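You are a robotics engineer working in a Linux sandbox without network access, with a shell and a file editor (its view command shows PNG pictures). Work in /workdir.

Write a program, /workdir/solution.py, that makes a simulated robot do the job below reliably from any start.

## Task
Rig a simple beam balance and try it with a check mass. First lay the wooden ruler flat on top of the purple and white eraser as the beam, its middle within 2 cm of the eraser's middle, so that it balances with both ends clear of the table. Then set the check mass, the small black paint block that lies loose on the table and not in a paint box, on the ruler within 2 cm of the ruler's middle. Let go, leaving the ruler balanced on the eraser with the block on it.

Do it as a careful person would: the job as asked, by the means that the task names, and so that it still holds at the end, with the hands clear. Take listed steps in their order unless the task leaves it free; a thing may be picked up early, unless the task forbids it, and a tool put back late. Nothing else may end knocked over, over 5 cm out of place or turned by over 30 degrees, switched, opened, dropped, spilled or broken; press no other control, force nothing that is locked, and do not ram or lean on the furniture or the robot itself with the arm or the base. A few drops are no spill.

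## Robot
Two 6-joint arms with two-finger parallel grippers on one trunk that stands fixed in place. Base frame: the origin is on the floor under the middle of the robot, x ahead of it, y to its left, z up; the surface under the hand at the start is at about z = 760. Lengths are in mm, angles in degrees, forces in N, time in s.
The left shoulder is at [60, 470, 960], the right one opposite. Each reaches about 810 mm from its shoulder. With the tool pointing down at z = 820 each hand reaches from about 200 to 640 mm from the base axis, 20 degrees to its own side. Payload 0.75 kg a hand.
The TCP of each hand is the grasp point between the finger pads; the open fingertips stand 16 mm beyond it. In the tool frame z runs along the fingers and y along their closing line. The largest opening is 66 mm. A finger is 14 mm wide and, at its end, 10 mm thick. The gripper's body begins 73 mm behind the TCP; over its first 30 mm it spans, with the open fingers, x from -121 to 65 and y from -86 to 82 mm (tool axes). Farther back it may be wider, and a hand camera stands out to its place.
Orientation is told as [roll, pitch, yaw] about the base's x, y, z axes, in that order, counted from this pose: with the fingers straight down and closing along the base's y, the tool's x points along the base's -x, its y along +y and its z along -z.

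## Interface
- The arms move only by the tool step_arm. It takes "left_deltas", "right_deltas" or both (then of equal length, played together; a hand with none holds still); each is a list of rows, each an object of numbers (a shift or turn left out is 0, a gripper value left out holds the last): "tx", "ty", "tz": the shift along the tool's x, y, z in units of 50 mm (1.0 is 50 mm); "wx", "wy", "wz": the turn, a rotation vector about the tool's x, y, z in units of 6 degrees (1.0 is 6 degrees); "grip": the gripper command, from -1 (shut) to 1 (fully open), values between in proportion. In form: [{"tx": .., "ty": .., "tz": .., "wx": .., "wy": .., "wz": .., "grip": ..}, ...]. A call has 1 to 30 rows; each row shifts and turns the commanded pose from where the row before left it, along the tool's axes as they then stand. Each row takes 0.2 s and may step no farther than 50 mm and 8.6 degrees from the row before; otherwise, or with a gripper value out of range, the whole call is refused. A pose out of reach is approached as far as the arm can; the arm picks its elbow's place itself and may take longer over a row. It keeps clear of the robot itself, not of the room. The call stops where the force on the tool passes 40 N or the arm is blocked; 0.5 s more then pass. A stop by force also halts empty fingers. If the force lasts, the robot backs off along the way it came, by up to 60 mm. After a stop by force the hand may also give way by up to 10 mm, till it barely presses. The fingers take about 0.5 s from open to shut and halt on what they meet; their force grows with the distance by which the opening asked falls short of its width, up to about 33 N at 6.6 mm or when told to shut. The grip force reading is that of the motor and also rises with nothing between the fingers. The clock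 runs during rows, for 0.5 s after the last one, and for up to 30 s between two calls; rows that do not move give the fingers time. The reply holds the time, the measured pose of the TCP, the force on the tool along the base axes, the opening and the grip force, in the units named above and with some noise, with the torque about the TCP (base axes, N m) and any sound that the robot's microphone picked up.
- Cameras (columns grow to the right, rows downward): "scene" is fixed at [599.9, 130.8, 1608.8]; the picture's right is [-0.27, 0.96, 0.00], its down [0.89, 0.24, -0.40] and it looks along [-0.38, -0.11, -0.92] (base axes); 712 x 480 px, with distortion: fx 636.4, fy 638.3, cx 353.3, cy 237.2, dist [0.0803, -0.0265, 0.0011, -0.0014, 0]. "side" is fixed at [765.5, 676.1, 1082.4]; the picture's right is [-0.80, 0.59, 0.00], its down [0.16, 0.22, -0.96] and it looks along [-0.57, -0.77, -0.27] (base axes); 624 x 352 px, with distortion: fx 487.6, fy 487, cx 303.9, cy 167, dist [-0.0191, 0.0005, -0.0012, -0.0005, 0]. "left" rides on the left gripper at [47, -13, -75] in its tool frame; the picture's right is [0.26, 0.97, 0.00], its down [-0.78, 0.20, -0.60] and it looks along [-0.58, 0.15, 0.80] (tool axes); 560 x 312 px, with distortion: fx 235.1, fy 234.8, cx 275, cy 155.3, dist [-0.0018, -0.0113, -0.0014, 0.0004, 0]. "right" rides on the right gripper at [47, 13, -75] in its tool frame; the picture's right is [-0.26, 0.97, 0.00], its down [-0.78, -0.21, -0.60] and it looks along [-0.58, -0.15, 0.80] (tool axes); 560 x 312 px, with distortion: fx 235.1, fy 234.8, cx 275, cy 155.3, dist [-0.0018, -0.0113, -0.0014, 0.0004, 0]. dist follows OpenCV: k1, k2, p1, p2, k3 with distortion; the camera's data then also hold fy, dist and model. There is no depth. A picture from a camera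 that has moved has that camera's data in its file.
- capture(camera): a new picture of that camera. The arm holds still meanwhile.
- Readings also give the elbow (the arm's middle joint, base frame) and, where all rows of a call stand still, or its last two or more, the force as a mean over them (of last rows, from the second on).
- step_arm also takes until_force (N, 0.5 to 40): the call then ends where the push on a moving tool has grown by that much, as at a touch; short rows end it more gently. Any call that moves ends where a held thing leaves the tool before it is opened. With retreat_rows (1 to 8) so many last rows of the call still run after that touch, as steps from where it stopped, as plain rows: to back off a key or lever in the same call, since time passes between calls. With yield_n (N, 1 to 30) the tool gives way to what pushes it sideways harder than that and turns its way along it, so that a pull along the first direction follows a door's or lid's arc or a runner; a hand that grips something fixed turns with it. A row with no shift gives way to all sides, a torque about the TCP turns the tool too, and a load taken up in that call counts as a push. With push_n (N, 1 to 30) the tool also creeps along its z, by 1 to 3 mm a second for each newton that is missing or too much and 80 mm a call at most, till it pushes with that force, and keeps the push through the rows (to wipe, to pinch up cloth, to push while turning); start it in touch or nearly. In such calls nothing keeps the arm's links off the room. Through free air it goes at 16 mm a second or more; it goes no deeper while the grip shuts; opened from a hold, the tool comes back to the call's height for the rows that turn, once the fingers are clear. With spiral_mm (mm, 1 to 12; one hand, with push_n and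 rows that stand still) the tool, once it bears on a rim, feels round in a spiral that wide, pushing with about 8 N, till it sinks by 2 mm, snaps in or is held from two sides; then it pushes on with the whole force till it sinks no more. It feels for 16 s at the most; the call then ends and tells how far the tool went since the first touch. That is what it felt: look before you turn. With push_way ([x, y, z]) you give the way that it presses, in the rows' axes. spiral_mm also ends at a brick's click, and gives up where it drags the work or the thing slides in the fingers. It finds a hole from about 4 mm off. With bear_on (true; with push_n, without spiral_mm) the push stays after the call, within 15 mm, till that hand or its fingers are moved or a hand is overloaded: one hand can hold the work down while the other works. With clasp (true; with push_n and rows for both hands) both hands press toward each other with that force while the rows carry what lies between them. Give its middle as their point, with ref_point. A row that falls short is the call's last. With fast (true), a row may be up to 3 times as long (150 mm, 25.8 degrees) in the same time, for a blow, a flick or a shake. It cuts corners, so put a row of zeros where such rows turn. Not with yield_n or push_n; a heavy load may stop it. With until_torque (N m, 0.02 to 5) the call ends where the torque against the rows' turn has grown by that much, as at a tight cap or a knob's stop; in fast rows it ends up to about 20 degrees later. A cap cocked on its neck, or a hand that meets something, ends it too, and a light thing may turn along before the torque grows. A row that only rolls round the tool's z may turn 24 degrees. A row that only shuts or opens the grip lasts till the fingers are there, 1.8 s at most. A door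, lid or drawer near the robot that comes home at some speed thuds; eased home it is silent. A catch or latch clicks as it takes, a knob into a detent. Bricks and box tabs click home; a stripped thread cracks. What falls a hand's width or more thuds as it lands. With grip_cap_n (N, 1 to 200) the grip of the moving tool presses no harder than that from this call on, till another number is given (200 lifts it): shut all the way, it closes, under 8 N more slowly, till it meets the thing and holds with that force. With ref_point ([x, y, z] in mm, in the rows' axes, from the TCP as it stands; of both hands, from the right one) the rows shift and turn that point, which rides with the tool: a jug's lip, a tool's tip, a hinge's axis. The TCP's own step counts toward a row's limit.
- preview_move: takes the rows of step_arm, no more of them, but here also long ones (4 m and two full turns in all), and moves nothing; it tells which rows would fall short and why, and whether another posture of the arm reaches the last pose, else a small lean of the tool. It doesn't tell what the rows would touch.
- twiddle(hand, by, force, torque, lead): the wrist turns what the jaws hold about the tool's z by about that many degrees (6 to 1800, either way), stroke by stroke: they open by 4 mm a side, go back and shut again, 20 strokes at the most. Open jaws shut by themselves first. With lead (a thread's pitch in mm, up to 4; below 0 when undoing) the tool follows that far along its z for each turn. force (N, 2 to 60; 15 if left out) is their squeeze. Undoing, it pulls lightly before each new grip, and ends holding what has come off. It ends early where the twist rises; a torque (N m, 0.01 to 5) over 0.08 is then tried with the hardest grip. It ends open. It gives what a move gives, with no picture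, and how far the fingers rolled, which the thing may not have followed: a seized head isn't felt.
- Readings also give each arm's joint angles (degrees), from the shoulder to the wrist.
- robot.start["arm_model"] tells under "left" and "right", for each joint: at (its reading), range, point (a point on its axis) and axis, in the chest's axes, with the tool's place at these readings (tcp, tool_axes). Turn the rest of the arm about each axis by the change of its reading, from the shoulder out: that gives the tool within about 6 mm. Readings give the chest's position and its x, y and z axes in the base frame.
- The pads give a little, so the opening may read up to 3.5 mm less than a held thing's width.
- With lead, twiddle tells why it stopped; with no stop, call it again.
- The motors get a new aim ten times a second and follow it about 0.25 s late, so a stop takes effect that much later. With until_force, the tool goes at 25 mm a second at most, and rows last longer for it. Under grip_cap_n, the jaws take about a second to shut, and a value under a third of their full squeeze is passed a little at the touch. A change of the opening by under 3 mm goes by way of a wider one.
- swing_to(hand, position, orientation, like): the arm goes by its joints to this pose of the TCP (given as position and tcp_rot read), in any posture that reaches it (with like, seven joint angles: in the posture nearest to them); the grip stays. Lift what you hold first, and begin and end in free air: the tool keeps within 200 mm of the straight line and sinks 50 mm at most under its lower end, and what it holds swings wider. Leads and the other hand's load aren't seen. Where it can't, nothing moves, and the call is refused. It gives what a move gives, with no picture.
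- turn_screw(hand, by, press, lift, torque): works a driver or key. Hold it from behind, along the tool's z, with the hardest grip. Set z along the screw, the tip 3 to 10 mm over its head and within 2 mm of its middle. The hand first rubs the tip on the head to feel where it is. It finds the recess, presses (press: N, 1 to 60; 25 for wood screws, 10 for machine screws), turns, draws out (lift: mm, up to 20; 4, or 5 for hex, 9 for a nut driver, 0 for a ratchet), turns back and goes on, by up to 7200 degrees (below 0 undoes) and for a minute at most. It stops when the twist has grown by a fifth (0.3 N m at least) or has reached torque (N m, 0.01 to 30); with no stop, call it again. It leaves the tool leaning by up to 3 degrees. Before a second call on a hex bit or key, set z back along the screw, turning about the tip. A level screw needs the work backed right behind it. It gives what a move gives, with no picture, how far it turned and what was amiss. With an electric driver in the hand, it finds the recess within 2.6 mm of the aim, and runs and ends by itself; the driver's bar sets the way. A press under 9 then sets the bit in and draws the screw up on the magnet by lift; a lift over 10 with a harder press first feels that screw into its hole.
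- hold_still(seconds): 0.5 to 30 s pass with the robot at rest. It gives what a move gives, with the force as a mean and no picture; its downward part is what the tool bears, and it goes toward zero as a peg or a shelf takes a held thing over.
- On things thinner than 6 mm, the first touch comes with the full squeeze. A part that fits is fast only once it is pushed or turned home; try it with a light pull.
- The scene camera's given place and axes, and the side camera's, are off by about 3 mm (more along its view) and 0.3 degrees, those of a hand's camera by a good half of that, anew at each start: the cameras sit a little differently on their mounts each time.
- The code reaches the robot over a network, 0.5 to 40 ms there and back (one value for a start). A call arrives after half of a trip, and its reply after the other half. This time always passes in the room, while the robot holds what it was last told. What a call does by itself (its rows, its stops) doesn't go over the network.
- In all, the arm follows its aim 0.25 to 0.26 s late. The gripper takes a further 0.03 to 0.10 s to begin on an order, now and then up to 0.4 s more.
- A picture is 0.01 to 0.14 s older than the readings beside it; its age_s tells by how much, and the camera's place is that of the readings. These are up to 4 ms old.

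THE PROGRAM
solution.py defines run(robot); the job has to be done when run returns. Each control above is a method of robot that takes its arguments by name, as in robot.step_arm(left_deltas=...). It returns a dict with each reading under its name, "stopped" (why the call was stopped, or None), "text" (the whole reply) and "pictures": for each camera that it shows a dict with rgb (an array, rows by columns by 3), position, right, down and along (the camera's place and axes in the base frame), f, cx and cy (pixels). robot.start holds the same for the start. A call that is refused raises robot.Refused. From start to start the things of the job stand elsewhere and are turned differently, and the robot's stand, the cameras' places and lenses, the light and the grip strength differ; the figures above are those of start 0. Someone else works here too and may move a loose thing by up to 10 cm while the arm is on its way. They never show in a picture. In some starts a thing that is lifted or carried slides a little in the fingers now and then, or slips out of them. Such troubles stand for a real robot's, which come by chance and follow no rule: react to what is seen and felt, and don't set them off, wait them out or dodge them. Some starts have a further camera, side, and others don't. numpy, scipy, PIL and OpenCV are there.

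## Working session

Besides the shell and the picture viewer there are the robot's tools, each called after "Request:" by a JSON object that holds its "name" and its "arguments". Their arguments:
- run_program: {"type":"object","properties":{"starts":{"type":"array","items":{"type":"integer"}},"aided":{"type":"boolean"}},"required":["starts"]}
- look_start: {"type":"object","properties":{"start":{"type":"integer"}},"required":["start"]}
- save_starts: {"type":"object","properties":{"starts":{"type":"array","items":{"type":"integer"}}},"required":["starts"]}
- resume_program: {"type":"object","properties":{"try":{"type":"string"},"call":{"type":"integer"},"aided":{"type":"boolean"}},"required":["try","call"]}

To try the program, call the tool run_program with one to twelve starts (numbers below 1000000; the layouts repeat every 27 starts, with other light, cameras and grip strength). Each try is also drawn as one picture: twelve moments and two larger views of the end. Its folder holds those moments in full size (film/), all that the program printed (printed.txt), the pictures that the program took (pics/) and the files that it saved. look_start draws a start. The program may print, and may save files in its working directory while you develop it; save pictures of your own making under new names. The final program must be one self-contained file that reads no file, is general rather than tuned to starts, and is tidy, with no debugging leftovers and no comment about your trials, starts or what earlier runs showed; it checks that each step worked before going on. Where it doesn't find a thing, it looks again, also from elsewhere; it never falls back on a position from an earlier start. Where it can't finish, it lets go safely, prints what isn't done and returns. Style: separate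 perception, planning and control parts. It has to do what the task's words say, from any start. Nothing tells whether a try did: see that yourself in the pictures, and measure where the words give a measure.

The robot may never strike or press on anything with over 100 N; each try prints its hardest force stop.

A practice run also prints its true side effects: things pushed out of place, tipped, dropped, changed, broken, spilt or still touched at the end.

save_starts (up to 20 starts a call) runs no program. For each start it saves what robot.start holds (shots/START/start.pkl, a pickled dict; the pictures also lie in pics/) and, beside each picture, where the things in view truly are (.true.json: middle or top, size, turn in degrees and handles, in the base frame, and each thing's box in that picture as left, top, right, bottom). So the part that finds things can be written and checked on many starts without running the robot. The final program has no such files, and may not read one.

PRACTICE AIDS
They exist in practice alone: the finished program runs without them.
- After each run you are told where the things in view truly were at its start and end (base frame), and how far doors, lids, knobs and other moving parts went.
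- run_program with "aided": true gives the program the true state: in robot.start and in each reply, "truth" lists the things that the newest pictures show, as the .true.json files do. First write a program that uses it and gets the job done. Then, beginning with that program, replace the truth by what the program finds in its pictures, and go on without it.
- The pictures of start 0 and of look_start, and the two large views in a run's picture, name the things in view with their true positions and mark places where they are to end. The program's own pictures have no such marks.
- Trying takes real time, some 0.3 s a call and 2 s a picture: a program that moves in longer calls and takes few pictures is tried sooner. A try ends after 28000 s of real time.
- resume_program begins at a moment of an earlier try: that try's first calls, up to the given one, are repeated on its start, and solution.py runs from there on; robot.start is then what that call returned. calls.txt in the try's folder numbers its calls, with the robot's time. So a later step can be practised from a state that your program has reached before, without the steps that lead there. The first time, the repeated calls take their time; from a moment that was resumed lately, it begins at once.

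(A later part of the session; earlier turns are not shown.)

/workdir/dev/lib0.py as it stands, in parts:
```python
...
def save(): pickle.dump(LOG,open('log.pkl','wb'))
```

```bash
cd /workdir && cat src/b_perception.py
```

```text
# ====================================================================================== perception

OUT_OF_VIEW = -1e4


def blur(image, sigma):
    return cv2.GaussianBlur(image, (0, 0), sigma)


def square(side):
    return np.ones((side, side), np.uint8)


def sample(image, pixels):
    pixels = pixels.astype(np.float32)
    return cv2.remap(image, pixels[..., 0], pixels[..., 1], cv2.INTER_LINEAR)


class View:
    """One picture with its camera. Colours are logarithmic: brightness, red/green, green/blue."""

    def __init__(self, picture):
        axes = np.column_stack([picture["right"], picture["down"], picture["along"]])
        self.pose = make_pose(picture["position"], Rotation.from_matrix(axes).as_matrix())
        self.focal = np.array([picture["f"], picture.get("fy", picture["f"])])
        self.principal = np.array([picture["cx"], picture["cy"]])
        self.distortion = picture.get("dist", np.zeros(5))
        self.rgb = np.asarray(picture["rgb"], np.float32)
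        red, green, blue = np.moveaxis(np.log(self.rgb + 8.0), 2, 0)
        self.colour = np.dstack([(red + green + blue) / 3, red - green, green - blue])
        self.whole = np.ones(self.rgb.shape[:2], np.float32)
        self.clear = 1.0 - self._dark_parts()
        self.table = self.clear.copy()

    def _dark_parts(self):
        """The robot, its fingers and other big dark things."""
        value = blur(self.rgb.max(axis=2), 0.8)
        dark = (value < 0.42 * np.percentile(value, 80)).astype(np.uint8)
        dark = cv2.morphologyEx(dark, cv2.MORPH_OPEN, square(5))
        dark = cv2.morphologyEx(dark, cv2.MORPH_CLOSE, square(9))
        return cv2.dilate(dark, square(7)).astype(np.float32)

    def project(self, points):
        local = (points - self.pose[:3, 3]) @ self.pose[:3, :3]
        x, y = np.moveaxis(local[..., :2] / np.maximum(local[..., 2:], 1e-3), -1, 0)
        k1, k2, p1, p2, k3 = self.distortion
        r2 = x * x + y * y
        gain = 1 + r2 * (k1 + r2 * (k2 + r2 * k3))
        bent = np.stack([x * gain + 2 * p1 * x * y + p2 * (r2 + 2 * x * x),
                         y * gain + 2 * p2 * x * y + p1 * (r2 + 2 * y * y)], axis=-1)
        return np.where(r2[..., None] < 2.5, bent * self.focal + self.principal, OUT_OF_VIEW)

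    def silhouette(self, thing, margin=0.0):
        corners, mask = thing.corners(margin), np.zeros_like(self.whole)
        pixels = self.project(np.vstack([np.linspace(corners[a], corners[b], 80) for a, b in BOX_EDGES]))
        pixels = np.rint(pixels[pixels[:, 0] > OUT_OF_VIEW]).astype(np.int32)
        return cv2.fillConvexPoly(mask, cv2.convexHull(pixels), 1.0) if len(pixels) else mask

    def mark_off_table(self, things):
        for thing in things:
            self.table *= 1.0 - self.silhouette(thing, margin=6.0)

    def behind(self, thing):
        """The same view, less what a thing hides."""
        view = copy(self)
        view.clear = self.clear * (1.0 - self.silhouette(thing, margin=1.5))
        return view

    def at_level(self, thing, bottom):
        """The thing moved along the line of sight until its underside is at this height."""
        ray = thing.centre - self.pose[:3, 3]
        return replace(thing, pose=shifted(thing.pose, ray * (bottom - thing.bottom) / ray[2]))

    def plan_view(self, z):
        """The work area seen from straight above, in colours relative to the table's, and where it shows."""
        pixels = self.project(WORK_AREA.points(z))
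        colour, shown = sample(self.colour, pixels), sample(self.whole, pixels) > 0.99
        x, y = np.moveaxis(WORK_AREA.xy, 2, 0)
        wood = (sample(self.table, pixels) > 0.99) & (x > 310) & (x < 560) & (np.abs(y) < 320)
        if wood.sum() < 100:
            return np.zeros_like(colour), np.zeros_like(shown)
        return (colour - np.median(colour[wood], axis=0)) * shown[..., None], shown


# --- Locating a hand's camera by the stains on the table.

POSE_SPREAD = np.array([12.0, 12.0, 8.0, 3.5, 3.5, 3.5])


def ground_in_view(view, pitch, margin=0.0):
    height = view.pose[2, 3] - TABLE_Z
    middle = view.pose[:2, 3] + view.pose[:2, 2] * height * 1.3
    half = min(1.9 * height, 340.0) + margin
    return Grid(middle - half, middle + half, pitch)


def stains(view, grid, detail):
    """The table's band-passed colour on a grid, and where it is usable."""
    points = grid.points()
    pixels = view.project(points)
    steep = np.linalg.norm(points - view.pose[:3, 3], axis=2) < 3.2 * (view.pose[2, 3] - TABLE_Z)
    usable = ((sample(view.table, pixels) > 0.99) & steep).astype(np.float32)
    colour = sample(view.colour, pixels) * np.float32([1, 2, 2]) * usable[..., None]
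    fine, wide = (blur(colour, s / grid.pitch) / (blur(usable, s / grid.pitch)[..., None] + 1e-4)
                  for s in (detail, 4 * detail))
    return np.tanh((fine - wide) / 0.12) * usable[..., None], usable


def ground_motion(view, points):
    """How the table points under fixed pixels move as the camera is nudged by POSE_SPREAD."""
    rays = points - view.pose[:3, 3]
    shift = np.concatenate([np.tile(np.eye(2), (len(rays), 1, 1)), -(rays[:, :2] / rays[:, 2:])[..., None]], 2)
    swing = np.radians(np.stack([np.cross(axis, rays) for axis in np.eye(3)], axis=2))
    return np.concatenate([shift, shift @ swing], axis=2) * POSE_SPREAD


def align_by_patches(view, scene):
    """Rough alignment: match patches over a wide range and keep the pose that most of them agree on."""
    half, reach = 11, 22
    grid = ground_in_view(view, 2.5, margin=60.0)
    (seen, seen_ok), (known, known_ok) = stains(view, grid, 2.5), stains(scene, grid, 2.5)
    points, shifts, weights = [], [], []
    for i in range(half + reach, seen.shape[0] - half - reach, 7):
        for j in range(half + reach, seen.shape[1] - half - reach, 7):
            patch = np.s_[i - half:i + half + 1, j - half:j + half + 1]
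            around = np.s_[i - half - reach:i + half + reach + 1, j - half - reach:j + half + reach + 1]
            if seen_ok[patch].mean() < 0.65 or known_ok[patch].mean() < 0.3:
                continue
            _, score, _, (column, row) = cv2.minMaxLoc(
                cv2.matchTemplate(known[around], seen[patch], cv2.TM_CCORR_NORMED))
            if score > 0.4:
                points.append([*grid.xy[i, j], TABLE_Z])
                shifts.append([(row - reach) * grid.pitch, (column - reach) * grid.pitch])
                weights.append(score)
    if len(points) < 6:
        return
    motion, shifts, weights = ground_motion(view, np.array(points)), np.array(shifts), np.array(weights)
    draw = np.random.default_rng(0)
    best_support, best_step = 0.0, np.zeros(6)
    for _ in range(200):
        agreeing = draw.choice(len(points), 3, replace=False)
        for _ in range(3):
            rows = motion[agreeing].reshape(-1, 6)
            step = np.linalg.solve(rows.T @ rows + 4 * np.eye(6), rows.T @ shifts[agreeing].ravel())
            agreeing = np.linalg.norm(motion @ step - shifts, axis=1) < 4.5
        support = weights[agreeing].sum() - 0.15 * step @ step
        if support > best_support:
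            best_support, best_step = support, step
    view.pose = nudged(view.pose, best_step * POSE_SPREAD)


def align_by_pixels(view, scene, detail):
    """Fine alignment. Returns the share of the common ground that matches and the doubt in degrees."""
    grid = ground_in_view(view, 0.8 * detail)
    known, known_ok = stains(scene, grid, detail)
    match, doubt = 0.0, np.inf
    for _ in range(8):
        seen, seen_ok = stains(view, grid, detail)
        common = cv2.erode(seen_ok * known_ok, square(3))
        at = common > 0
        if at.sum() * grid.pitch ** 2 < 2500:
            return 0.0, np.inf
        area = blur(common, 10 / grid.pitch)[at]
        seen_power, known_power, product = (blur((a * b).sum(axis=2) * common, 10 / grid.pitch)[at] / area + 1e-4
                                            for a, b in ((seen, seen), (known, known), (seen, known)))
        likeness = np.clip(product / np.sqrt(seen_power * known_power), 0.0, 1.0)
        weight = likeness ** 2 / (0.003 + 2 * known_power * (1 - likeness)) / 25
        gain = np.sqrt(known_power / seen_power)[:, None]
        seen_slope, known_slope = (np.stack(np.gradient(image, grid.pitch, axis=(0, 1)), axis=-1)[at]
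                                   for image in (seen, known))
        rows = (known_slope + gain[..., None] * seen_slope) / 2 @ ground_motion(view, grid.points()[at])
        weighted = (rows * weight[:, None, None]).reshape(-1, 6).T
        covariance = np.linalg.inv(weighted @ rows.reshape(-1, 6) + np.eye(6))
        step = covariance @ weighted @ (gain * seen[at] - known[at]).ravel() * POSE_SPREAD
        view.pose = nudged(view.pose, step)
        match, doubt = np.mean(likeness > 0.6), (np.sqrt(np.diag(covariance)) * POSE_SPREAD)[3:].max()
        if np.abs(step[:3]).max() < 0.1 and np.abs(step[3:]).max() < 0.05:
            break
    return match, doubt


def locate_camera(view, scene, roughly_known):
    """Move the view's pose to where its picture fits the scene view. Leaves it and returns False if none does."""
    guess = view.pose
    for patch_rounds in ((0, 2) if roughly_known else (2,)):
        for _ in range(patch_rounds):
            align_by_patches(view, scene)
        align_by_pixels(view, scene, 3.0)
        match, doubt = align_by_pixels(view, scene, 1.8)
        view.quality = (round(match, 2), round(doubt, 2), patch_rounds)  # DEV
        if match > 0.45 and doubt < 0.4 and np.linalg.norm(rotation_between(guess, view.pose)) < 12:
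            return True
        view.pose = guess
    return False


# --- Finding the things. A finder turns colours into channels of evidence and scores a template on them.

IN_SIGHT = -1  # the channel that tells where the table is not hidden


class TurnedPlan:
    """Means over rectangles, for every place of a plan view at once, in axes turned by a heading."""
    SIDE = 600

    def __init__(self, image, heading):
        along, across = direction(heading), direction(heading + 90.0)
        axes = np.array([[along[1], across[1]], [along[0], across[0]]])
        middle = np.array(image.shape[1::-1]) / 2
        self.to_plan = np.column_stack([axes, middle - axes @ np.full(2, self.SIDE / 2)])
        self.image = cv2.warpAffine(image, self.to_plan, (self.SIDE, self.SIDE),
                                    flags=cv2.INTER_LINEAR | cv2.WARP_INVERSE_MAP)
        self.means = {}

    def mean(self, channel, along, across, length, width):
        window = tuple(int(extent / WORK_AREA.pitch) // 2 * 2 + 1 for extent in (length, width))
        if (channel, window) not in self.means:
            self.means[channel, window] = cv2.blur(self.image[..., channel], window)
        offset = (-round(across / WORK_AREA.pitch), -round(along / WORK_AREA.pitch))
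        return np.roll(self.means[channel, window], offset, axis=(0, 1))

    def place(self, pixel):
        return WORK_AREA.low + (self.to_plan @ [*pixel, 1.0])[::-1] * WORK_AREA.pitch


def ramp(value, zero, one):
    return np.clip((value - zero) / (one - zero), 0.0, 1.0)


def ruler_evidence(light, red, yellow):
    wood = ramp(np.abs(red), 0.16, 0.08) * ramp(np.abs(yellow - 0.08), 0.3, 0.2) * ramp(light, -0.7, -0.4)
    return [(0.6 * light + 1.4 * yellow) * wood, wood, wood * ramp(yellow, 0.03, 0.09)]


def ruler_score(plan):
    """A strip that is lighter and yellower than the wood on both sides of it and beyond its ends."""
    inside = plan.mean(0, 0, 0, 52, 26)
    sides = [ramp(inside - plan.mean(0, 0, side, 52, 6), 0.0, 0.25) * ramp(plan.mean(1, 0, side, 52, 6), 0.2, 0.7)
             for side in (-24, 24)]
    piece = np.minimum(*sides) * ramp(plan.mean(2, 0, 0, 52, 26), 0.2, 0.7)
    pieces = [np.roll(piece, round(along / WORK_AREA.pitch), axis=1) for along in range(-130, 131, 52)]
    ends = [ramp(plan.mean(0, end * 150, 0, 10, 26) - plan.mean(0, end * 162, 0, 10, 26), 0.0, 0.3)
            * ramp(plan.mean(IN_SIGHT, end * 162, 0, 10, 26), 0.7, 1.0) for end in (-1, 1)]
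    return (sum(pieces) + 0.75 * sum(ends)) / 7.5


def eraser_evidence(light, red, yellow):
    purple = ramp(yellow, -0.3, -0.65) * ramp(light, -1.0, -0.6) * ramp(red, -0.15, 0.0)
    white = ramp(light, 0.0, 0.3) * ramp(yellow, -0.03, -0.13) * (1 - purple)
    return [purple, white]


def eraser_score(plan):
    """A purple sleeve with a white end."""
    beside = np.maximum(plan.mean(0, -10, -20, 38, 6), plan.mean(0, -10, 20, 38, 6))
    sleeve = plan.mean(0, -10, 0, 38, 18) - beside
    return sleeve * (0.4 + 0.6 * plan.mean(1, 22, 0, 18, 18))


def block_evidence(light, red, yellow):
    wood = ramp(light, -0.8, -0.5) * ramp(red, -0.2, -0.1) * ramp(yellow, -0.2, -0.1)
    return [ramp(light, -0.6, -1.05), wood, ramp(light, -0.6, -1.05) * ramp(red + yellow, 0.3, 0.0)]


def block_score(plan):
    """A black patch with bare wood round it, unlike the pans in the paint box."""
    ring = [(0, -20, 30, 6), (0, 20, 30, 6), (-26, 0, 6, 18), (26, 0, 6, 18)]
    wood = sum(plan.mean(1, *side) for side in ring) / 4
    dark = np.max([plan.mean(0, *side) for side in ring], axis=0)
    return plan.mean(2, 0, 0, 30, 18) * ramp(wood, 0.1, 0.7) * (1 - 0.6 * dark)


FINDERS = {"ruler": (ruler_evidence, ruler_score, np.arange(0, 180, 2.5), 0.3),
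           "eraser": (eraser_evidence, eraser_score, np.arange(0, 360, 10), 0.4),
           "block": (block_evidence, block_score, np.arange(0, 180, 10), 0.66)}
LEAST_OUTLINE = {"ruler": 0.65, "eraser": 0.65, "block": 0.7}


def candidates(view, kind):
    """The best few matches for a thing anywhere in the work area, taken as lying on the table."""
    evidence, score, headings, least = FINDERS[kind]
    level = TABLE_Z + SIZES[kind][2] * 0.7
    colour, shown = view.plan_view(level)
    in_sight = sample(view.clear, view.project(WORK_AREA.points(level)))
    image = np.dstack([*evidence(*np.moveaxis(colour, 2, 0)), in_sight]).astype(np.float32) * shown[..., None]
    for _ in range(3):
        best, found = least, None
        for heading in headings:
            plan = TurnedPlan(image, heading)
            _, value, _, pixel = cv2.minMaxLoc(score(plan))
            if value > best:
                best, found = value, lying(kind, plan.place(pixel), heading)
        if found is None:
            return
        view.score = best  # DEV
        yield found
        image[found.gap_to(WORK_AREA.xy) < 4.0] = 0.0


# --- Fitting a thing's outline.

SAME_LEVEL = (5.0, 5.0, 0.01, 0.01, 0.01, 8.0)
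ANY_LEVEL = (6.0, 6.0, 8.0, 0.1, 3.0, 4.0)
ROCKING = (5.0, 5.0, 1.0, 0.1, 4.0, 4.0)
IN_HAND = (8.0, 4.0, 4.0, 0.5, 4.0, 2.0)


def outline_contrast(view, kind):
    """An image that is higher on the thing than round it, and the least step that counts as its edge."""
    if kind == "ruler":
        return 0.6 * view.colour[..., 0] + 1.4 * view.colour[..., 2], 0.1
    relative = view.rgb / np.median(view.rgb[view.clear > 0], axis=0)
    if kind == "eraser":
        return relative[..., 2] - relative[..., 0], 0.15
    return -relative.mean(axis=2), 0.2


def outline(view, thing):
    """Points on the thing's silhouette, the outward normals there in the picture, and each point's part of its side."""
    corners = thing.corners()
    rays = corners - view.pose[:3, 3]
    points, normals, parts = [], [], []
    for a, b in BOX_EDGES:
        length = np.linalg.norm(corners[b] - corners[a])
        plane = np.cross(rays[a], rays[b])
        sides = rays @ plane / np.linalg.norm(plane)
        if length > 5.0 and min(sides.max(), -sides.min()) < 1e-6:
            count = int(min(length / 2.5, 40))
            outward = -sides.mean() * (plane @ view.pose[:3, :2])
            points.append(np.linspace(corners[a], corners[b], count + 2)[1:-1])
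            normals.append(np.tile(outward / np.linalg.norm(outward), (count, 1)))
            parts.append(np.full(count, 1.0 / max(count, 12)))
    return np.vstack(points), np.vstack(normals), np.concatenate(parts)


def measure_edges(view, thing, contrast, reach):
    """For the outline points in sight: the points, normals and parts, and the pixels to the nearby edge (or nan)."""
    image, least = contrast
    points, normals, parts = outline(view, thing)
    pixels = view.project(points)
    scale = view.focal[0] / np.linalg.norm(points - view.pose[:3, 3], axis=1)
    spacing = np.maximum(reach * scale, 2.0)[:, None] / 10
    line = pixels[:, None] + (spacing * np.arange(-10, 11))[..., None] * normals[:, None]
    inner, outer = line - 1.5 * normals[:, None], line + 1.5 * normals[:, None]
    clear = view.whole if thing.kind == "block" else view.clear
    open_to_view = np.minimum(sample(clear, inner), sample(clear, outer)) > 0.99
    step = (sample(image, inner) - sample(image, outer)) * open_to_view
    peak = 1 + step[:, 1:-1].argmax(axis=1)
    before, top, after = (step[np.arange(len(step)), peak + k] for k in (-1, 0, 1))
    offsets = (peak - 10 + np.clip((after - before) / (2 * (2 * top - before - after) + 1e-6), -1, 1)) * spacing[:, 0]
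    found = (top > least) & (top >= np.maximum(before, after)) & (np.minimum(before, after) > 0)
    in_sight = open_to_view[:, 7:14].all(axis=1) | found
    return points[in_sight], normals[in_sight], parts[in_sight], np.where(found, offsets, np.nan)[in_sight]


def fit_thing(views, guess, spread, reach=6.0):
    """Fit a thing to its edges in some views. spread is how far it may be from the guess, in its own axes.

    Returns the thing and the share of its outline in sight that lies on an edge, each side counting alike.
    """
    spread = np.array(spread, float)
    contrasts = [outline_contrast(view, guess.kind) for view in views]

    def posed(state):
        return replace(guess, pose=guess.pose @ nudged(np.eye(4), state * spread))

    state = np.zeros(6)
    for near in (reach, 6.0, 4.0, 2.5, 2.5):
        thing, measured = posed(state), []
        changes = [posed(state + 0.01 * unit).pose @ np.linalg.inv(thing.pose) for unit in np.eye(6)]
        for view, contrast in zip(views, contrasts):
            points, normals, parts, offsets = measure_edges(view, thing, contrast, near)
            motion = np.array([view.project(transform(change, points)) - view.project(points) for change in changes])
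            measured.append(((motion * normals).sum(axis=2).T / 0.01, parts, offsets))
        rows, parts, offsets = map(np.concatenate, zip(*measured))
        found = np.isfinite(offsets)
        rows, offsets, step = rows[found], offsets[found], np.zeros(6)
        for tolerance in (8.0, 4.0, 2.0, 1.0, 1.0):
            weighted = rows.T / (1 + ((offsets - rows @ step) / tolerance) ** 2)
            step = np.linalg.solve(weighted @ rows + np.eye(6), weighted @ offsets - state)
        state = state + step
    return posed(state), (np.abs(offsets - rows @ step) < 2.0) @ parts[found] / max(parts.sum(), 0.7)


def best_fit(views, thing, levels, spread):
    """The best of the fits that start at several levels on the first view's line of sight to the thing."""
    return max((fit_thing(views, views[0].at_level(thing, level), spread) for level in levels), key=lambda fit: fit[1])


def find_thing(view, kind):
    """The best match whose outline fits too, taken as lying on the table; None if there is none."""
    for guess in candidates(view, kind):
        thing, share = best_fit([view], guess, (TABLE_Z, BEAM_Z) if kind == "ruler" else (TABLE_Z,), SAME_LEVEL)
        dev_thing("find", thing, share, view.score)  # DEV
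        if share > LEAST_OUTLINE[kind]:
            return view.at_level(thing, TABLE_Z)
    return None


def fit_level(found_in, side_view, thing):
    """Find by a second view how high a thing lies and how it slopes."""
    return best_fit([found_in, side_view], thing, TABLE_Z + np.array([0.0, 7.0, 13.5]), ANY_LEVEL)


class Clutter:
    """How far each place of the work area is from what stands or lies on the table."""

    def __init__(self, scene, things):
        self.things = things
        colour, shown = scene.plan_view(TABLE_Z + 5.0)
        light, red, yellow = np.moveaxis(colour, 2, 0)
        other = WORK_AREA.xy[..., 0] > 330
        for thing in things.values():
            other &= thing.gap_to(WORK_AREA.xy) > 12
        dark = ((light < -0.85) & other).astype(np.uint8)
        coloured = ((np.abs(red) > 0.3) | (np.abs(yellow) > 0.3) | (light > 0.4)) & other
        self.maps = {"tall": self._distances(cv2.morphologyEx(dark, cv2.MORPH_OPEN, square(7))),
                     "low": self._distances(cv2.morphologyEx(dark, cv2.MORPH_OPEN, square(2))),
                     "doubtful": self._distances(cv2.morphologyEx(coloured.astype(np.uint8), cv2.MORPH_OPEN,
                                                                  square(3)) | ~shown)}

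    @staticmethod
    def _distances(mask):
        cells = cv2.distanceTransform((mask == 0).astype(np.uint8), cv2.DIST_L2, 3)
        return np.minimum(cells, max(mask.shape)) * WORK_AREA.pitch

    def gap(self, name, xy):
        """Distance from points to one of the maps or to one of the job's things."""
        if name in self.maps:
            return self.maps[name][WORK_AREA.cells(xy)]
        return self.things[name].gap_to(xy) if name in self.things else np.full(xy.shape[:-1], np.inf)
```

```bash
cd /workdir && ls runs/012_start8022/pics | grep png | tr '\n' ' '; echo; grep -n capture runs/012_start8022/calls.txt | head -100; cat src/a_head.py
```

```text
000_left.png 000_right.png 000_scene.png 000_side.png 006_scene.png 010_left.png 011_scene.png 016_left.png 017_scene.png 028_left.png 029_scene.png 056_scene.png 060_left.png 061_scene.png 066_left.png 067_scene.png 085_scene.png 089_left.png 090_scene.png 096_left.png 097_scene.png 107_left.png 108_scene.png 134_scene.png 138_left.png 139_scene.png 144_left.png 145_scene.png 154_left.png 155_scene.png 167_left.png 168_scene.png 171_left.png 172_scene.png 195_scene.png 198_right.png 199_right.png 200_right.png 204_right.png 209_right.png 226_scene.png 229_right.png 230_right.png 231_right.png 235_right.png 241_right.png 257_scene.png 260_right.png 261_right.png 262_right.png 268_left.png 274_right.png 275_right.png 276_right.png 279_right.png 284_right.png 300_scene.png 303_right.png 304_right.png 305_right.png 308_right.png 314_left.png 319_right.png 323_right.png 324_right.png 325_right.png 328_right.png 333_right.png 347_right.png 358_right.png 359_scene.png 363_right.png 364_scene.png 384_scene.png 387_right.png 388_right.png 389_right.png 
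5:5 9.7 s capture
8:8 26.9 s capture
9:9 28.9 s capture
14:14 33.9 s capture
15:15 34.1 s capture
25:25 42.4 s capture
26:26 42.7 s capture
48:48 71.1 s capture
51:51 86.9 s capture
52:52 87.5 s capture
57:57 92.3 s capture
58:58 92.6 s capture
73:73 112.2 s capture
76:76 127.1 s capture
77:77 128.8 s capture
83:83 134.5 s capture
84:84 134.7 s capture
93:93 142.1 s capture
94:94 142.3 s capture
117:117 171.9 s capture
120:120 186.4 s capture
121:121 187.1 s capture
126:126 191.6 s capture
127:127 191.8 s capture
136:136 199.2 s capture
137:137 199.3 s capture
148:148 217.0 s capture
149:149 218.3 s capture
152:152 221.9 s capture
153:153 222.1 s capture
174:174 250.0 s capture
177:177 259.9 s capture
178:178 261.9 s capture
179:179 262.6 s capture
182:182 268.9 s capture
187:187 274.7 s capture
203:203 296.0 s capture
206:206 307.2 s capture
207:207 309.3 s capture
208:208 309.7 s capture
211:211 316.1 s capture
217:217 322.9 s capture
232:232 343.1 s capture
235:235 353.1 s capture
236:236 355.6 s capture
237:237 356.3 s capture
242:242 368.1 s capture
247:247 381.6 s capture
248:248 382.1 s capture
249:249 382.5 s capture
252:252 388.6 s capture
257:257 394.3 s capture
272:272 413.6 s capture
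275:275 424.8 s capture
276:276 427.6 s capture
277:277 428.3 s capture
280:280 434.5 s capture
285:285 447.1 s capture
290:290 461.0 s capture
293:293 468.7 s capture
294:294 471.2 s capture
295:295 471.8 s capture
298:298 478.0 s capture
303:303 483.9 s capture
316:316 495.0 s capture
327:327 511.1 s capture
328:328 512.3 s capture
332:332 515.5 s capture
333:333 515.8 s capture
353:353 540.5 s capture
356:356 550.9 s capture
357:357 553.7 s capture
358:358 554.2 s capture
"""Rig a beam balance: lay the ruler on the eraser, then set the paint block on the ruler.

The scene camera's view of the table is the map in which everything is measured. The arms' readings
are some degrees off, so a hand is located in that map by matching its camera's picture to the paint
stains on the table; heights are settled by touch. The job is a loop of looking, moving one thing
and looking again, so that a thing that was moved, has slid or has fallen is simply taken up anew.

Lengths are in mm and angles in degrees. A pose is a 4 x 4 matrix.
"""
from copy import copy
from dataclasses import dataclass, replace
from itertools import cycle, islice

import cv2
import numpy as np
from scipy.spatial.transform import Rotation

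TABLE_Z = 760.0
SIZES = {"ruler": (312.0, 34.0, 3.0), "eraser": (62.0, 22.0, 12.0), "block": (32.0, 21.0, 10.0)}
BEAM_Z = TABLE_Z + SIZES["eraser"][2]
HANDS = ("left", "right")
SHOULDERS = {"left": np.array([60.0, 470.0, 960.0]), "right": np.array([60.0, -470.0, 960.0])}
TOOL_DOWN = np.diag([-1.0, 1.0, -1.0])
TCP_TO_TIPS = 16.0
FULL_OPENING = 66.0
FINGER_WIDTH = 14.0
BOX_CORNERS = np.array([[x, y, z] for x in (-1, 1) for y in (-1, 1) for z in (-1, 1)])
BOX_EDGES = [(corner, corner | bit) for bit in (1, 2, 4) for corner in range(8) if not corner & bit]


# ======================================================================================== geometry

def make_pose(position, axes=np.eye(3)):
    pose = np.eye(4)
    pose[:3, :3], pose[:3, 3] = axes, position
    return pose


def turn(order, angles):
    return Rotation.from_euler(order, angles, degrees=True).as_matrix()


def shifted(pose, shift):
    return make_pose(pose[:3, 3] + shift, pose[:3, :3])


def transform(pose, points):
    return points @ pose[:3, :3].T + pose[:3, 3]


def rotation_between(start, end):
    """The rotation vector (base axes, degrees) that turns one pose's axes into another's."""
    return Rotation.from_matrix(end[:3, :3] @ start[:3, :3].T).as_rotvec(degrees=True)


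def nudged(pose, step):
    """The pose shifted by step[:3] and turned about its origin by the rotation vector step[3:]."""
    axes = Rotation.from_rotvec(step[3:], degrees=True).as_matrix() @ pose[:3, :3]
    return make_pose(pose[:3, 3] + step[:3], axes)


def wrap(angle):
    return (angle + 180.0) % 360.0 - 180.0


def direction(heading):
    return np.stack([np.cos(np.radians(heading)), np.sin(np.radians(heading))], axis=-1)


@dataclass
class Thing:
    """A box whose x axis runs along its length and whose z axis points up."""
    kind: str
    pose: np.ndarray

    @property
    def size(self):
        return np.array(SIZES[self.kind])

    @property
    def centre(self):
        return self.pose[:3, 3]

    @property
    def heading(self):
        return np.degrees(np.arctan2(self.pose[1, 0], self.pose[0, 0]))

    @property
    def tilt(self):
        return np.degrees(np.arccos(np.clip(self.pose[2, 2], -1.0, 1.0)))

    @property
    def bottom(self):
        return self.centre[2] - self.size[2] / 2

    @property
    def top(self):
        return self.centre[2] + self.size[2] / 2

    def top_at(self, place):
        return self.top - (place[:2] - self.centre[:2]) @ self.pose[:2, 2] / self.pose[2, 2]

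    def corners(self, margin=0.0):
        return transform(self.pose, BOX_CORNERS * (self.size / 2 + [margin, margin, 0.0]))

    def distance_to(self, other):
        return np.linalg.norm(self.centre[:2] - other.centre[:2])

    def gap_to(self, xy):
        """How far places on the table are from the thing's footprint."""
        local = (xy - self.centre[:2]) @ self.pose[:2, :2]
        return np.linalg.norm(np.maximum(np.abs(local) - self.size[:2] / 2, 0.0), axis=-1)

    def is_near(self, smaller, gap):
        return self.gap_to(np.vstack([smaller.corners(), smaller.centre])[:, :2]).min() <= gap

    def lies_flat_at(self, level):
        return self.tilt < 1.5 and abs(self.bottom - level) < 3.5


def lying(kind, place, heading, bottom=TABLE_Z):
    return Thing(kind, make_pose([*place[:2], bottom + SIZES[kind][2] / 2], turn("z", heading)))


class Grid:
    """A level raster of the base frame: rows run along x, columns along y."""

    def __init__(self, low, high, pitch):
        self.low, self.pitch = np.array(low, float), pitch
        axes = [np.arange(a, b, pitch) for a, b in zip(low, high)]
        self.xy = np.stack(np.meshgrid(*axes, indexing="ij"), axis=-1)

    def points(self, z=TABLE_Z):
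        return np.dstack([self.xy, np.full(self.xy.shape[:2], z)])

    def cells(self, xy):
        cells = np.rint((xy - self.low) / self.pitch).astype(int)
        return tuple(np.clip(cells[..., k], 0, self.xy.shape[k] - 1) for k in (0, 1))


WORK_AREA = Grid((150.0, -480.0), (750.0, 480.0), 2.0)
```

```bash
cd /workdir && python3 - <<'E'
from PIL import Image, ImageDraw
names=['204_right','209_right','235_right','241_right','279_right','284_right','308_right','314_left','319_right','328_right','333_right','347_right']
W,H=560,312
im=Image.new('RGB',(W*3,H*4))
for i,n in enumerate(names):
    p=Image.open(f'runs/012_start8022/pics/{n}.png').convert('RGB')
    ImageDraw.Draw(p).text((4,4),n,fill=(255,255,0))
    im.paste(p,(i%3*W,i//3*H))
im.save('/tmp/m8022.png')
E
cat src/d_control.py
```

```text
# ========================================================================================= control

PARKING = {"left": np.array([300.0, 510.0, 1000.0]), "right": np.array([300.0, -510.0, 1000.0])}
TRAVEL_Z = TABLE_Z + 130.0
SINK_STEP = 2.0
STIFFNESS = 1.0  # N per mm, up and down at the hand


class Interrupted(Exception):
    """A step did not go as planned; the job looks again and takes it from there."""


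def roll_pitch_yaw(pose):
    return Rotation.from_matrix(pose[:3, :3] @ TOOL_DOWN).as_euler("xyz", degrees=True)


def at_height(pose, z):
    return shifted(pose, [0.0, 0.0, z - pose[2, 3]])


def tcp_of(tips):
    return shifted(tips, -TCP_TO_TIPS * tips[:3, 2])


def row_between(start, end):
    """The step_arm row that takes the fingertips from one pose to another."""
    step = np.linalg.inv(tcp_of(start)) @ tcp_of(end)
    values = [*(step[:3, 3] / 50.0), *(Rotation.from_matrix(step[:3, :3]).as_rotvec(degrees=True) / 6.0)]
    return dict(zip(("tx", "ty", "tz", "wx", "wy", "wz"), map(float, values)))


class Arm:
    """One arm, steered by the pose of the midpoint of its fingertips in the scene camera's map.

    error is how far that pose is from its reading, table_z the height at which the fingertips last
    met the table, and load what the hand holds, in the fingertips' frame.
    """

    def __init__(self, robot, hand):
        self.robot, self.hand = robot, hand
        self.error = np.zeros(6)
        self.located_at = None
        self.table_z = TABLE_Z
        self.load = None
        self._note(robot.start)

    def _note(self, reply):
        tcp = make_pose(reply[f"{self.hand}_position"], turn("xyz", reply[f"{self.hand}_tcp_rot"]) @ TOOL_DOWN)
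        self.reading = shifted(tcp, TCP_TO_TIPS * tcp[:3, 2])
        self.gap = reply[f"{self.hand}_finger_gap"]
        self.support = reply.get(f"{self.hand}_mean force", reply[f"{self.hand}_ft_force"])[2]

    @property
    def pose(self):
        return nudged(self.reading, self.error)

    @property
    def height(self):
        return self.pose[2, 3]

    @property
    def carried(self):
        return replace(self.load, pose=self.pose @ self.load.pose)

    def note_load(self, thing):
        self.load = replace(thing, pose=np.linalg.inv(self.pose) @ thing.pose)

    def play(self, rows):
        for first in range(0, len(rows), 30):
            try:
                reply = self.robot.step_arm(**{f"{self.hand}_deltas": rows[first:first + 30]})
            except self.robot.Refused as reason:
                raise Interrupted(f"a move of the {self.hand} hand was refused: {reason}") from reason
            self._note(reply)
            dev_step(self, reply, len(rows))  # DEV
            if self.load is not None and self.gap < 6.0:
                self.load = None
                raise Interrupted(f"the {self.hand} hand has lost its load")
            if reply["stopped"]:
                raise Interrupted(f"the {self.hand} hand was stopped: {reply['stopped']}")

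    def move(self, goal, stride=35.0):
        """One smooth straight move. Where the joints' friction turns round, it ends up to 2 cm off in height."""
        start, goal = self.reading, nudged(goal, -self.error)
        shift, swing = goal[:3, 3] - start[:3, 3], roll_pitch_yaw(goal) - roll_pitch_yaw(start)
        count = int(1.5 * max(np.linalg.norm(shift) / stride, np.linalg.norm(swing) / (stride / 5))) + 1
        share = np.linspace(0.0, 1.0, count + 1)
        path = [make_pose(start[:3, 3] + s * shift, turn("xyz", roll_pitch_yaw(start) + s * swing) @ TOOL_DOWN)
                for s in share * share * (3 - 2 * share)]
        self.play([row_between(a, b) for a, b in zip(path, path[1:])] + [{}])

    def travel(self, goal):
        """Go up, across and down, clear of everything on the table."""
        if np.linalg.norm(goal[:2, 3] - self.pose[:2, 3]) > 30:
            if self.height < TRAVEL_Z - 25:
                self.move(at_height(self.pose, TRAVEL_Z))
            self.move(at_height(goal, max(TRAVEL_Z, goal[2, 3])))
        self.move(goal)

    def park(self):
        if np.linalg.norm(self.pose[:3, 3] - PARKING[self.hand]) > 40:
            self.travel(make_pose(PARKING[self.hand], TOOL_DOWN))

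    def distance_from(self, line):
        """How far the hand is off the vertical through a pose; a degree of turn counts as 2 mm."""
        shift, swing = line[:2, 3] - self.pose[:2, 3], rotation_between(self.pose, line)
        return max(np.linalg.norm(shift), 2 * np.linalg.norm(swing))

    def approach(self, line, height):
        """Come down to a height on the vertical through a pose, keeping higher while still beside it."""
        for _ in range(6):
            beside = self.distance_from(line)
            if self.height < height + 3.0 and beside < 2.5:
                return
            self.move(at_height(line, np.clip(self.height, height - 4.0, height + min(beside, 15.0))), stride=20.0)
        if self.height > height + 10.0 or self.distance_from(line) > 6.0:
            raise Interrupted(f"the {self.hand} hand cannot get where it should")

    def sink(self, line, lowest):
        """Go down in small steps until something bears the hand or it is this low. Returns whether something does."""
        lag, free = 0.0, self.support
        while self.height > lowest:
            before = self.height
            self.move(at_height(line, before - SINK_STEP))
            short = SINK_STEP - (before - self.height)
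            lag = max(0.0, lag + short - 0.2)
            if short < SINK_STEP / 2:
                free = max(free, self.support)
            if lag > 16.0 or (lag > 5.0 and self.support > max(free, 4.0) + 3.0):
                return True
        return False

    def ease_off(self, support=-1.0):
        """Stop pressing down, without moving: only the shoulder's aim goes up, within the play of its friction."""
        lever = self.reading[:3, 3] - SHOULDERS[self.hand]
        rise = np.clip((self.support - support) / STIFFNESS, 0.0, 18.0)
        swing = np.cross(lever, [0.0, 0.0, 1.0]) * rise / (lever[:2] @ lever[:2])
        self.move(nudged(self.pose, np.concatenate([np.cross(swing, lever), np.degrees(swing)])))

    def rise(self, height):
        """Go straight up to a height. Small steps keep the hand from swerving while the friction turns round."""
        line = self.pose
        self.ease_off(support=-4.0)
        step = np.clip((height - line[2, 3]) / 2, 1.5, 4.0)
        for _ in range(16):
            if self.height > min(height - 1.0, line[2, 3] + 4.0):
                break
            self.move(at_height(line, self.height + step))
        if self.height < height - 3.0:
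            self.move(at_height(line, height), stride=15.0)

    def set_opening(self, opening, rows=1):
        if opening > 0:
            self.load = None
        openings = np.linspace(self.gap, opening, rows + 1)[1:]
        self.play([{"grip": float(np.clip(2 * value / FULL_OPENING - 1, -1, 1))} for value in openings] + [{}, {}])

    def look(self, scene, things):
        """Take a picture, and learn from it how far the hand truly is from its reading.

        A jump in height is not taken from a first picture, as the arm may still be swinging. Where the pictures
        show too few stains and the last lesson is from elsewhere, look again from higher up.
        """
        for attempt in range(5):
            if attempt > 1:
                self.rise(self.height + 35.0)
            reply = self.robot.capture(camera=self.hand)
            view = View(reply["pictures"][self.hand])
            mount = np.linalg.inv(self.reading) @ view.pose
            view.pose = self.pose @ mount
            view.mark_off_table([*things] + ([] if self.load is None else [self.carried]))
            near = self.located_at is not None and self.distance_from(self.located_at) < 30.0
            located = locate_camera(view, scene, near)
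            true = view.pose @ np.linalg.inv(mount)
            if attempt == 0 and abs(true[2, 3] - self.height) > 5.0:
                print("  JUMP", true[2, 3] - self.height)  # DEV
                continue
            if located:
                self.located_at = true
                self.error = np.concatenate([true[:3, 3] - self.reading[:3, 3], rotation_between(self.reading, true)])
            dev_look(self, reply, view, things, located)  # DEV
            if located or near:
                return view
        raise Interrupted(f"the {self.hand} hand's camera does not find its place")
```

View /tmp/m8022.png

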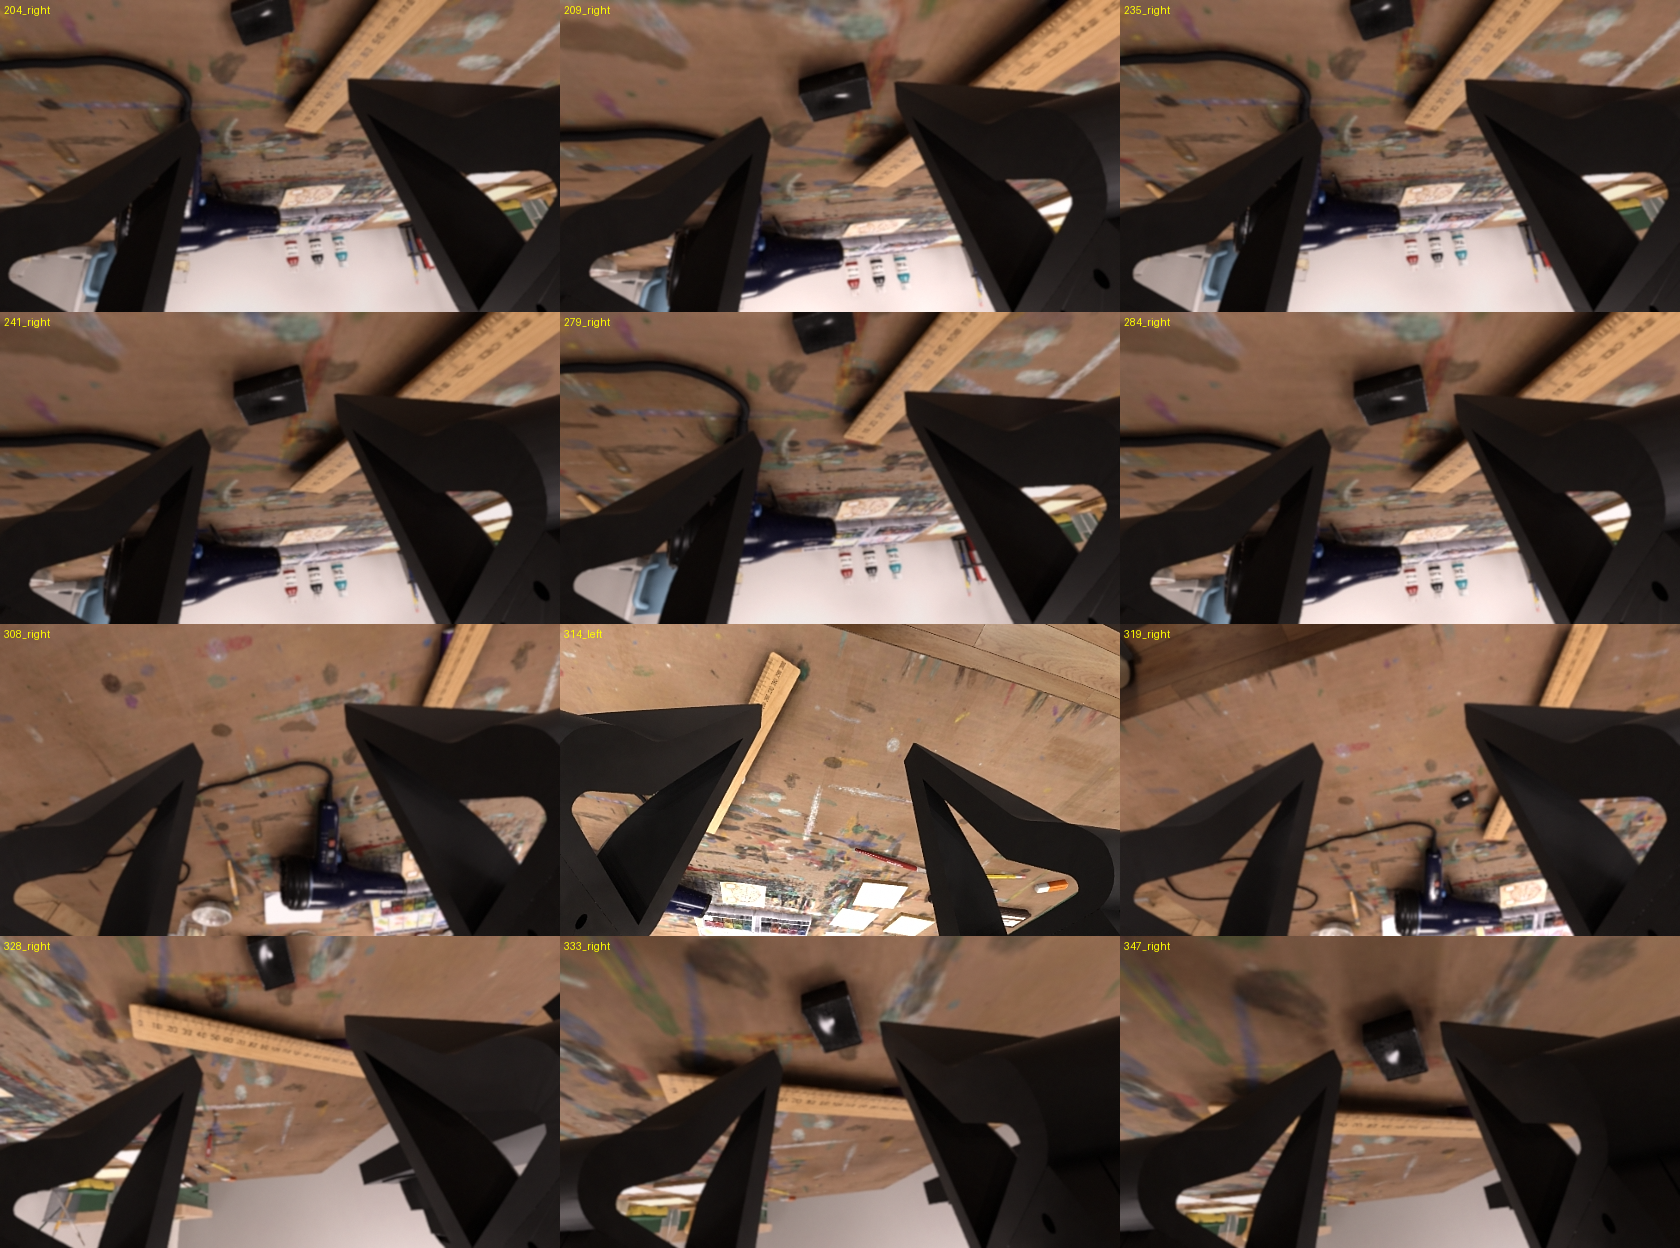

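```bash
cd /workdir && ls dev; ls runs/012_start8022/pics | head -20; cat runs/012_start8022/pics/209_right.json; sed -n 170,195p runs/012_start8022/calls.txt; ls shots | head -60 | tr '\n' ' '; cat dev/build.py
```

```text
build.py
e1.py
geo.py
hooks.py
lib0.py
load.py
reg.py
sheet.py
t_cand.py
t_col.py
t_cover.py
t_false.py
t_find.py
t_handfind.py
t_insp.py
t_insp2.py
t_joint.py
t_joint2.py
t_joint3.py
t_loc.py
t_log.py
t_plan.py
t_plat.py
t_reach.py
t_reg.py
t_rel.py
t_scene.py
000_left.json
000_left.png
000_right.json
000_right.png
000_scene.json
000_scene.png
000_side.json
000_side.png
006_scene.json
006_scene.png
010_left.json
010_left.png
011_scene.json
011_scene.png
016_left.json
016_left.png
017_scene.json
017_scene.png
028_left.json
028_left.png
{"position": [407.9, -90.3, 846.5], "right": [-0.0925, 0.9918, 0.0876], "down": [0.4981, -0.03, 0.8666], "along": [0.8622, 0.1238, -0.4912], "f": 235.1, "cx": 275.0, "cy": 155.3, "fy": 234.8, "dist": [-0.0018, -0.0113, -0.0014, 0.0004, 0], "model": "radial", "age_s": 0.096}170 242.7 s step_arm
171 244.0 s step_arm
172 249.1 s step_arm
173 250.0 s step_arm
174 250.0 s capture
175 259.0 s step_arm
176 259.9 s step_arm
177 259.9 s capture
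178 261.9 s capture
179 262.6 s capture
180 267.6 s step_arm
181 268.9 s step_arm
182 268.9 s capture
183 271.6 s step_arm
184 272.7 s step_arm
185 273.6 s step_arm
186 274.7 s step_arm
187 274.7 s capture
188 275.9 s step_arm
189 278.2 s step_arm
190 279.5 s step_arm
191 280.4 s step_arm
192 281.3 s step_arm
193 282.2 s step_arm
194 283.1 s step_arm
195 284.0 s step_arm
0 1 10 11 12 13 14 15 16 17 18 19 2 20 21 22 23 24 25 26 27 28 29 3 30 31 32 33 34 35 36 37 38 39 4 5 6 7 8 9 import glob, sys, re
s=''.join(open(f).read() for f in sorted(glob.glob('/workdir/src/*.py')))
if 'final' in sys.argv:
    s=s.replace("    try:  # DEV\n        Job(robot).run()\n","    Job(robot).run()\n")
    s=''.join(l for l in s.splitlines(True) if not l.rstrip().endswith('# DEV'))
else: s+=open('/workdir/dev/hooks.py').read()
open('/workdir/solution.py','w').write(s); compile(s,'solution.py','exec')
```

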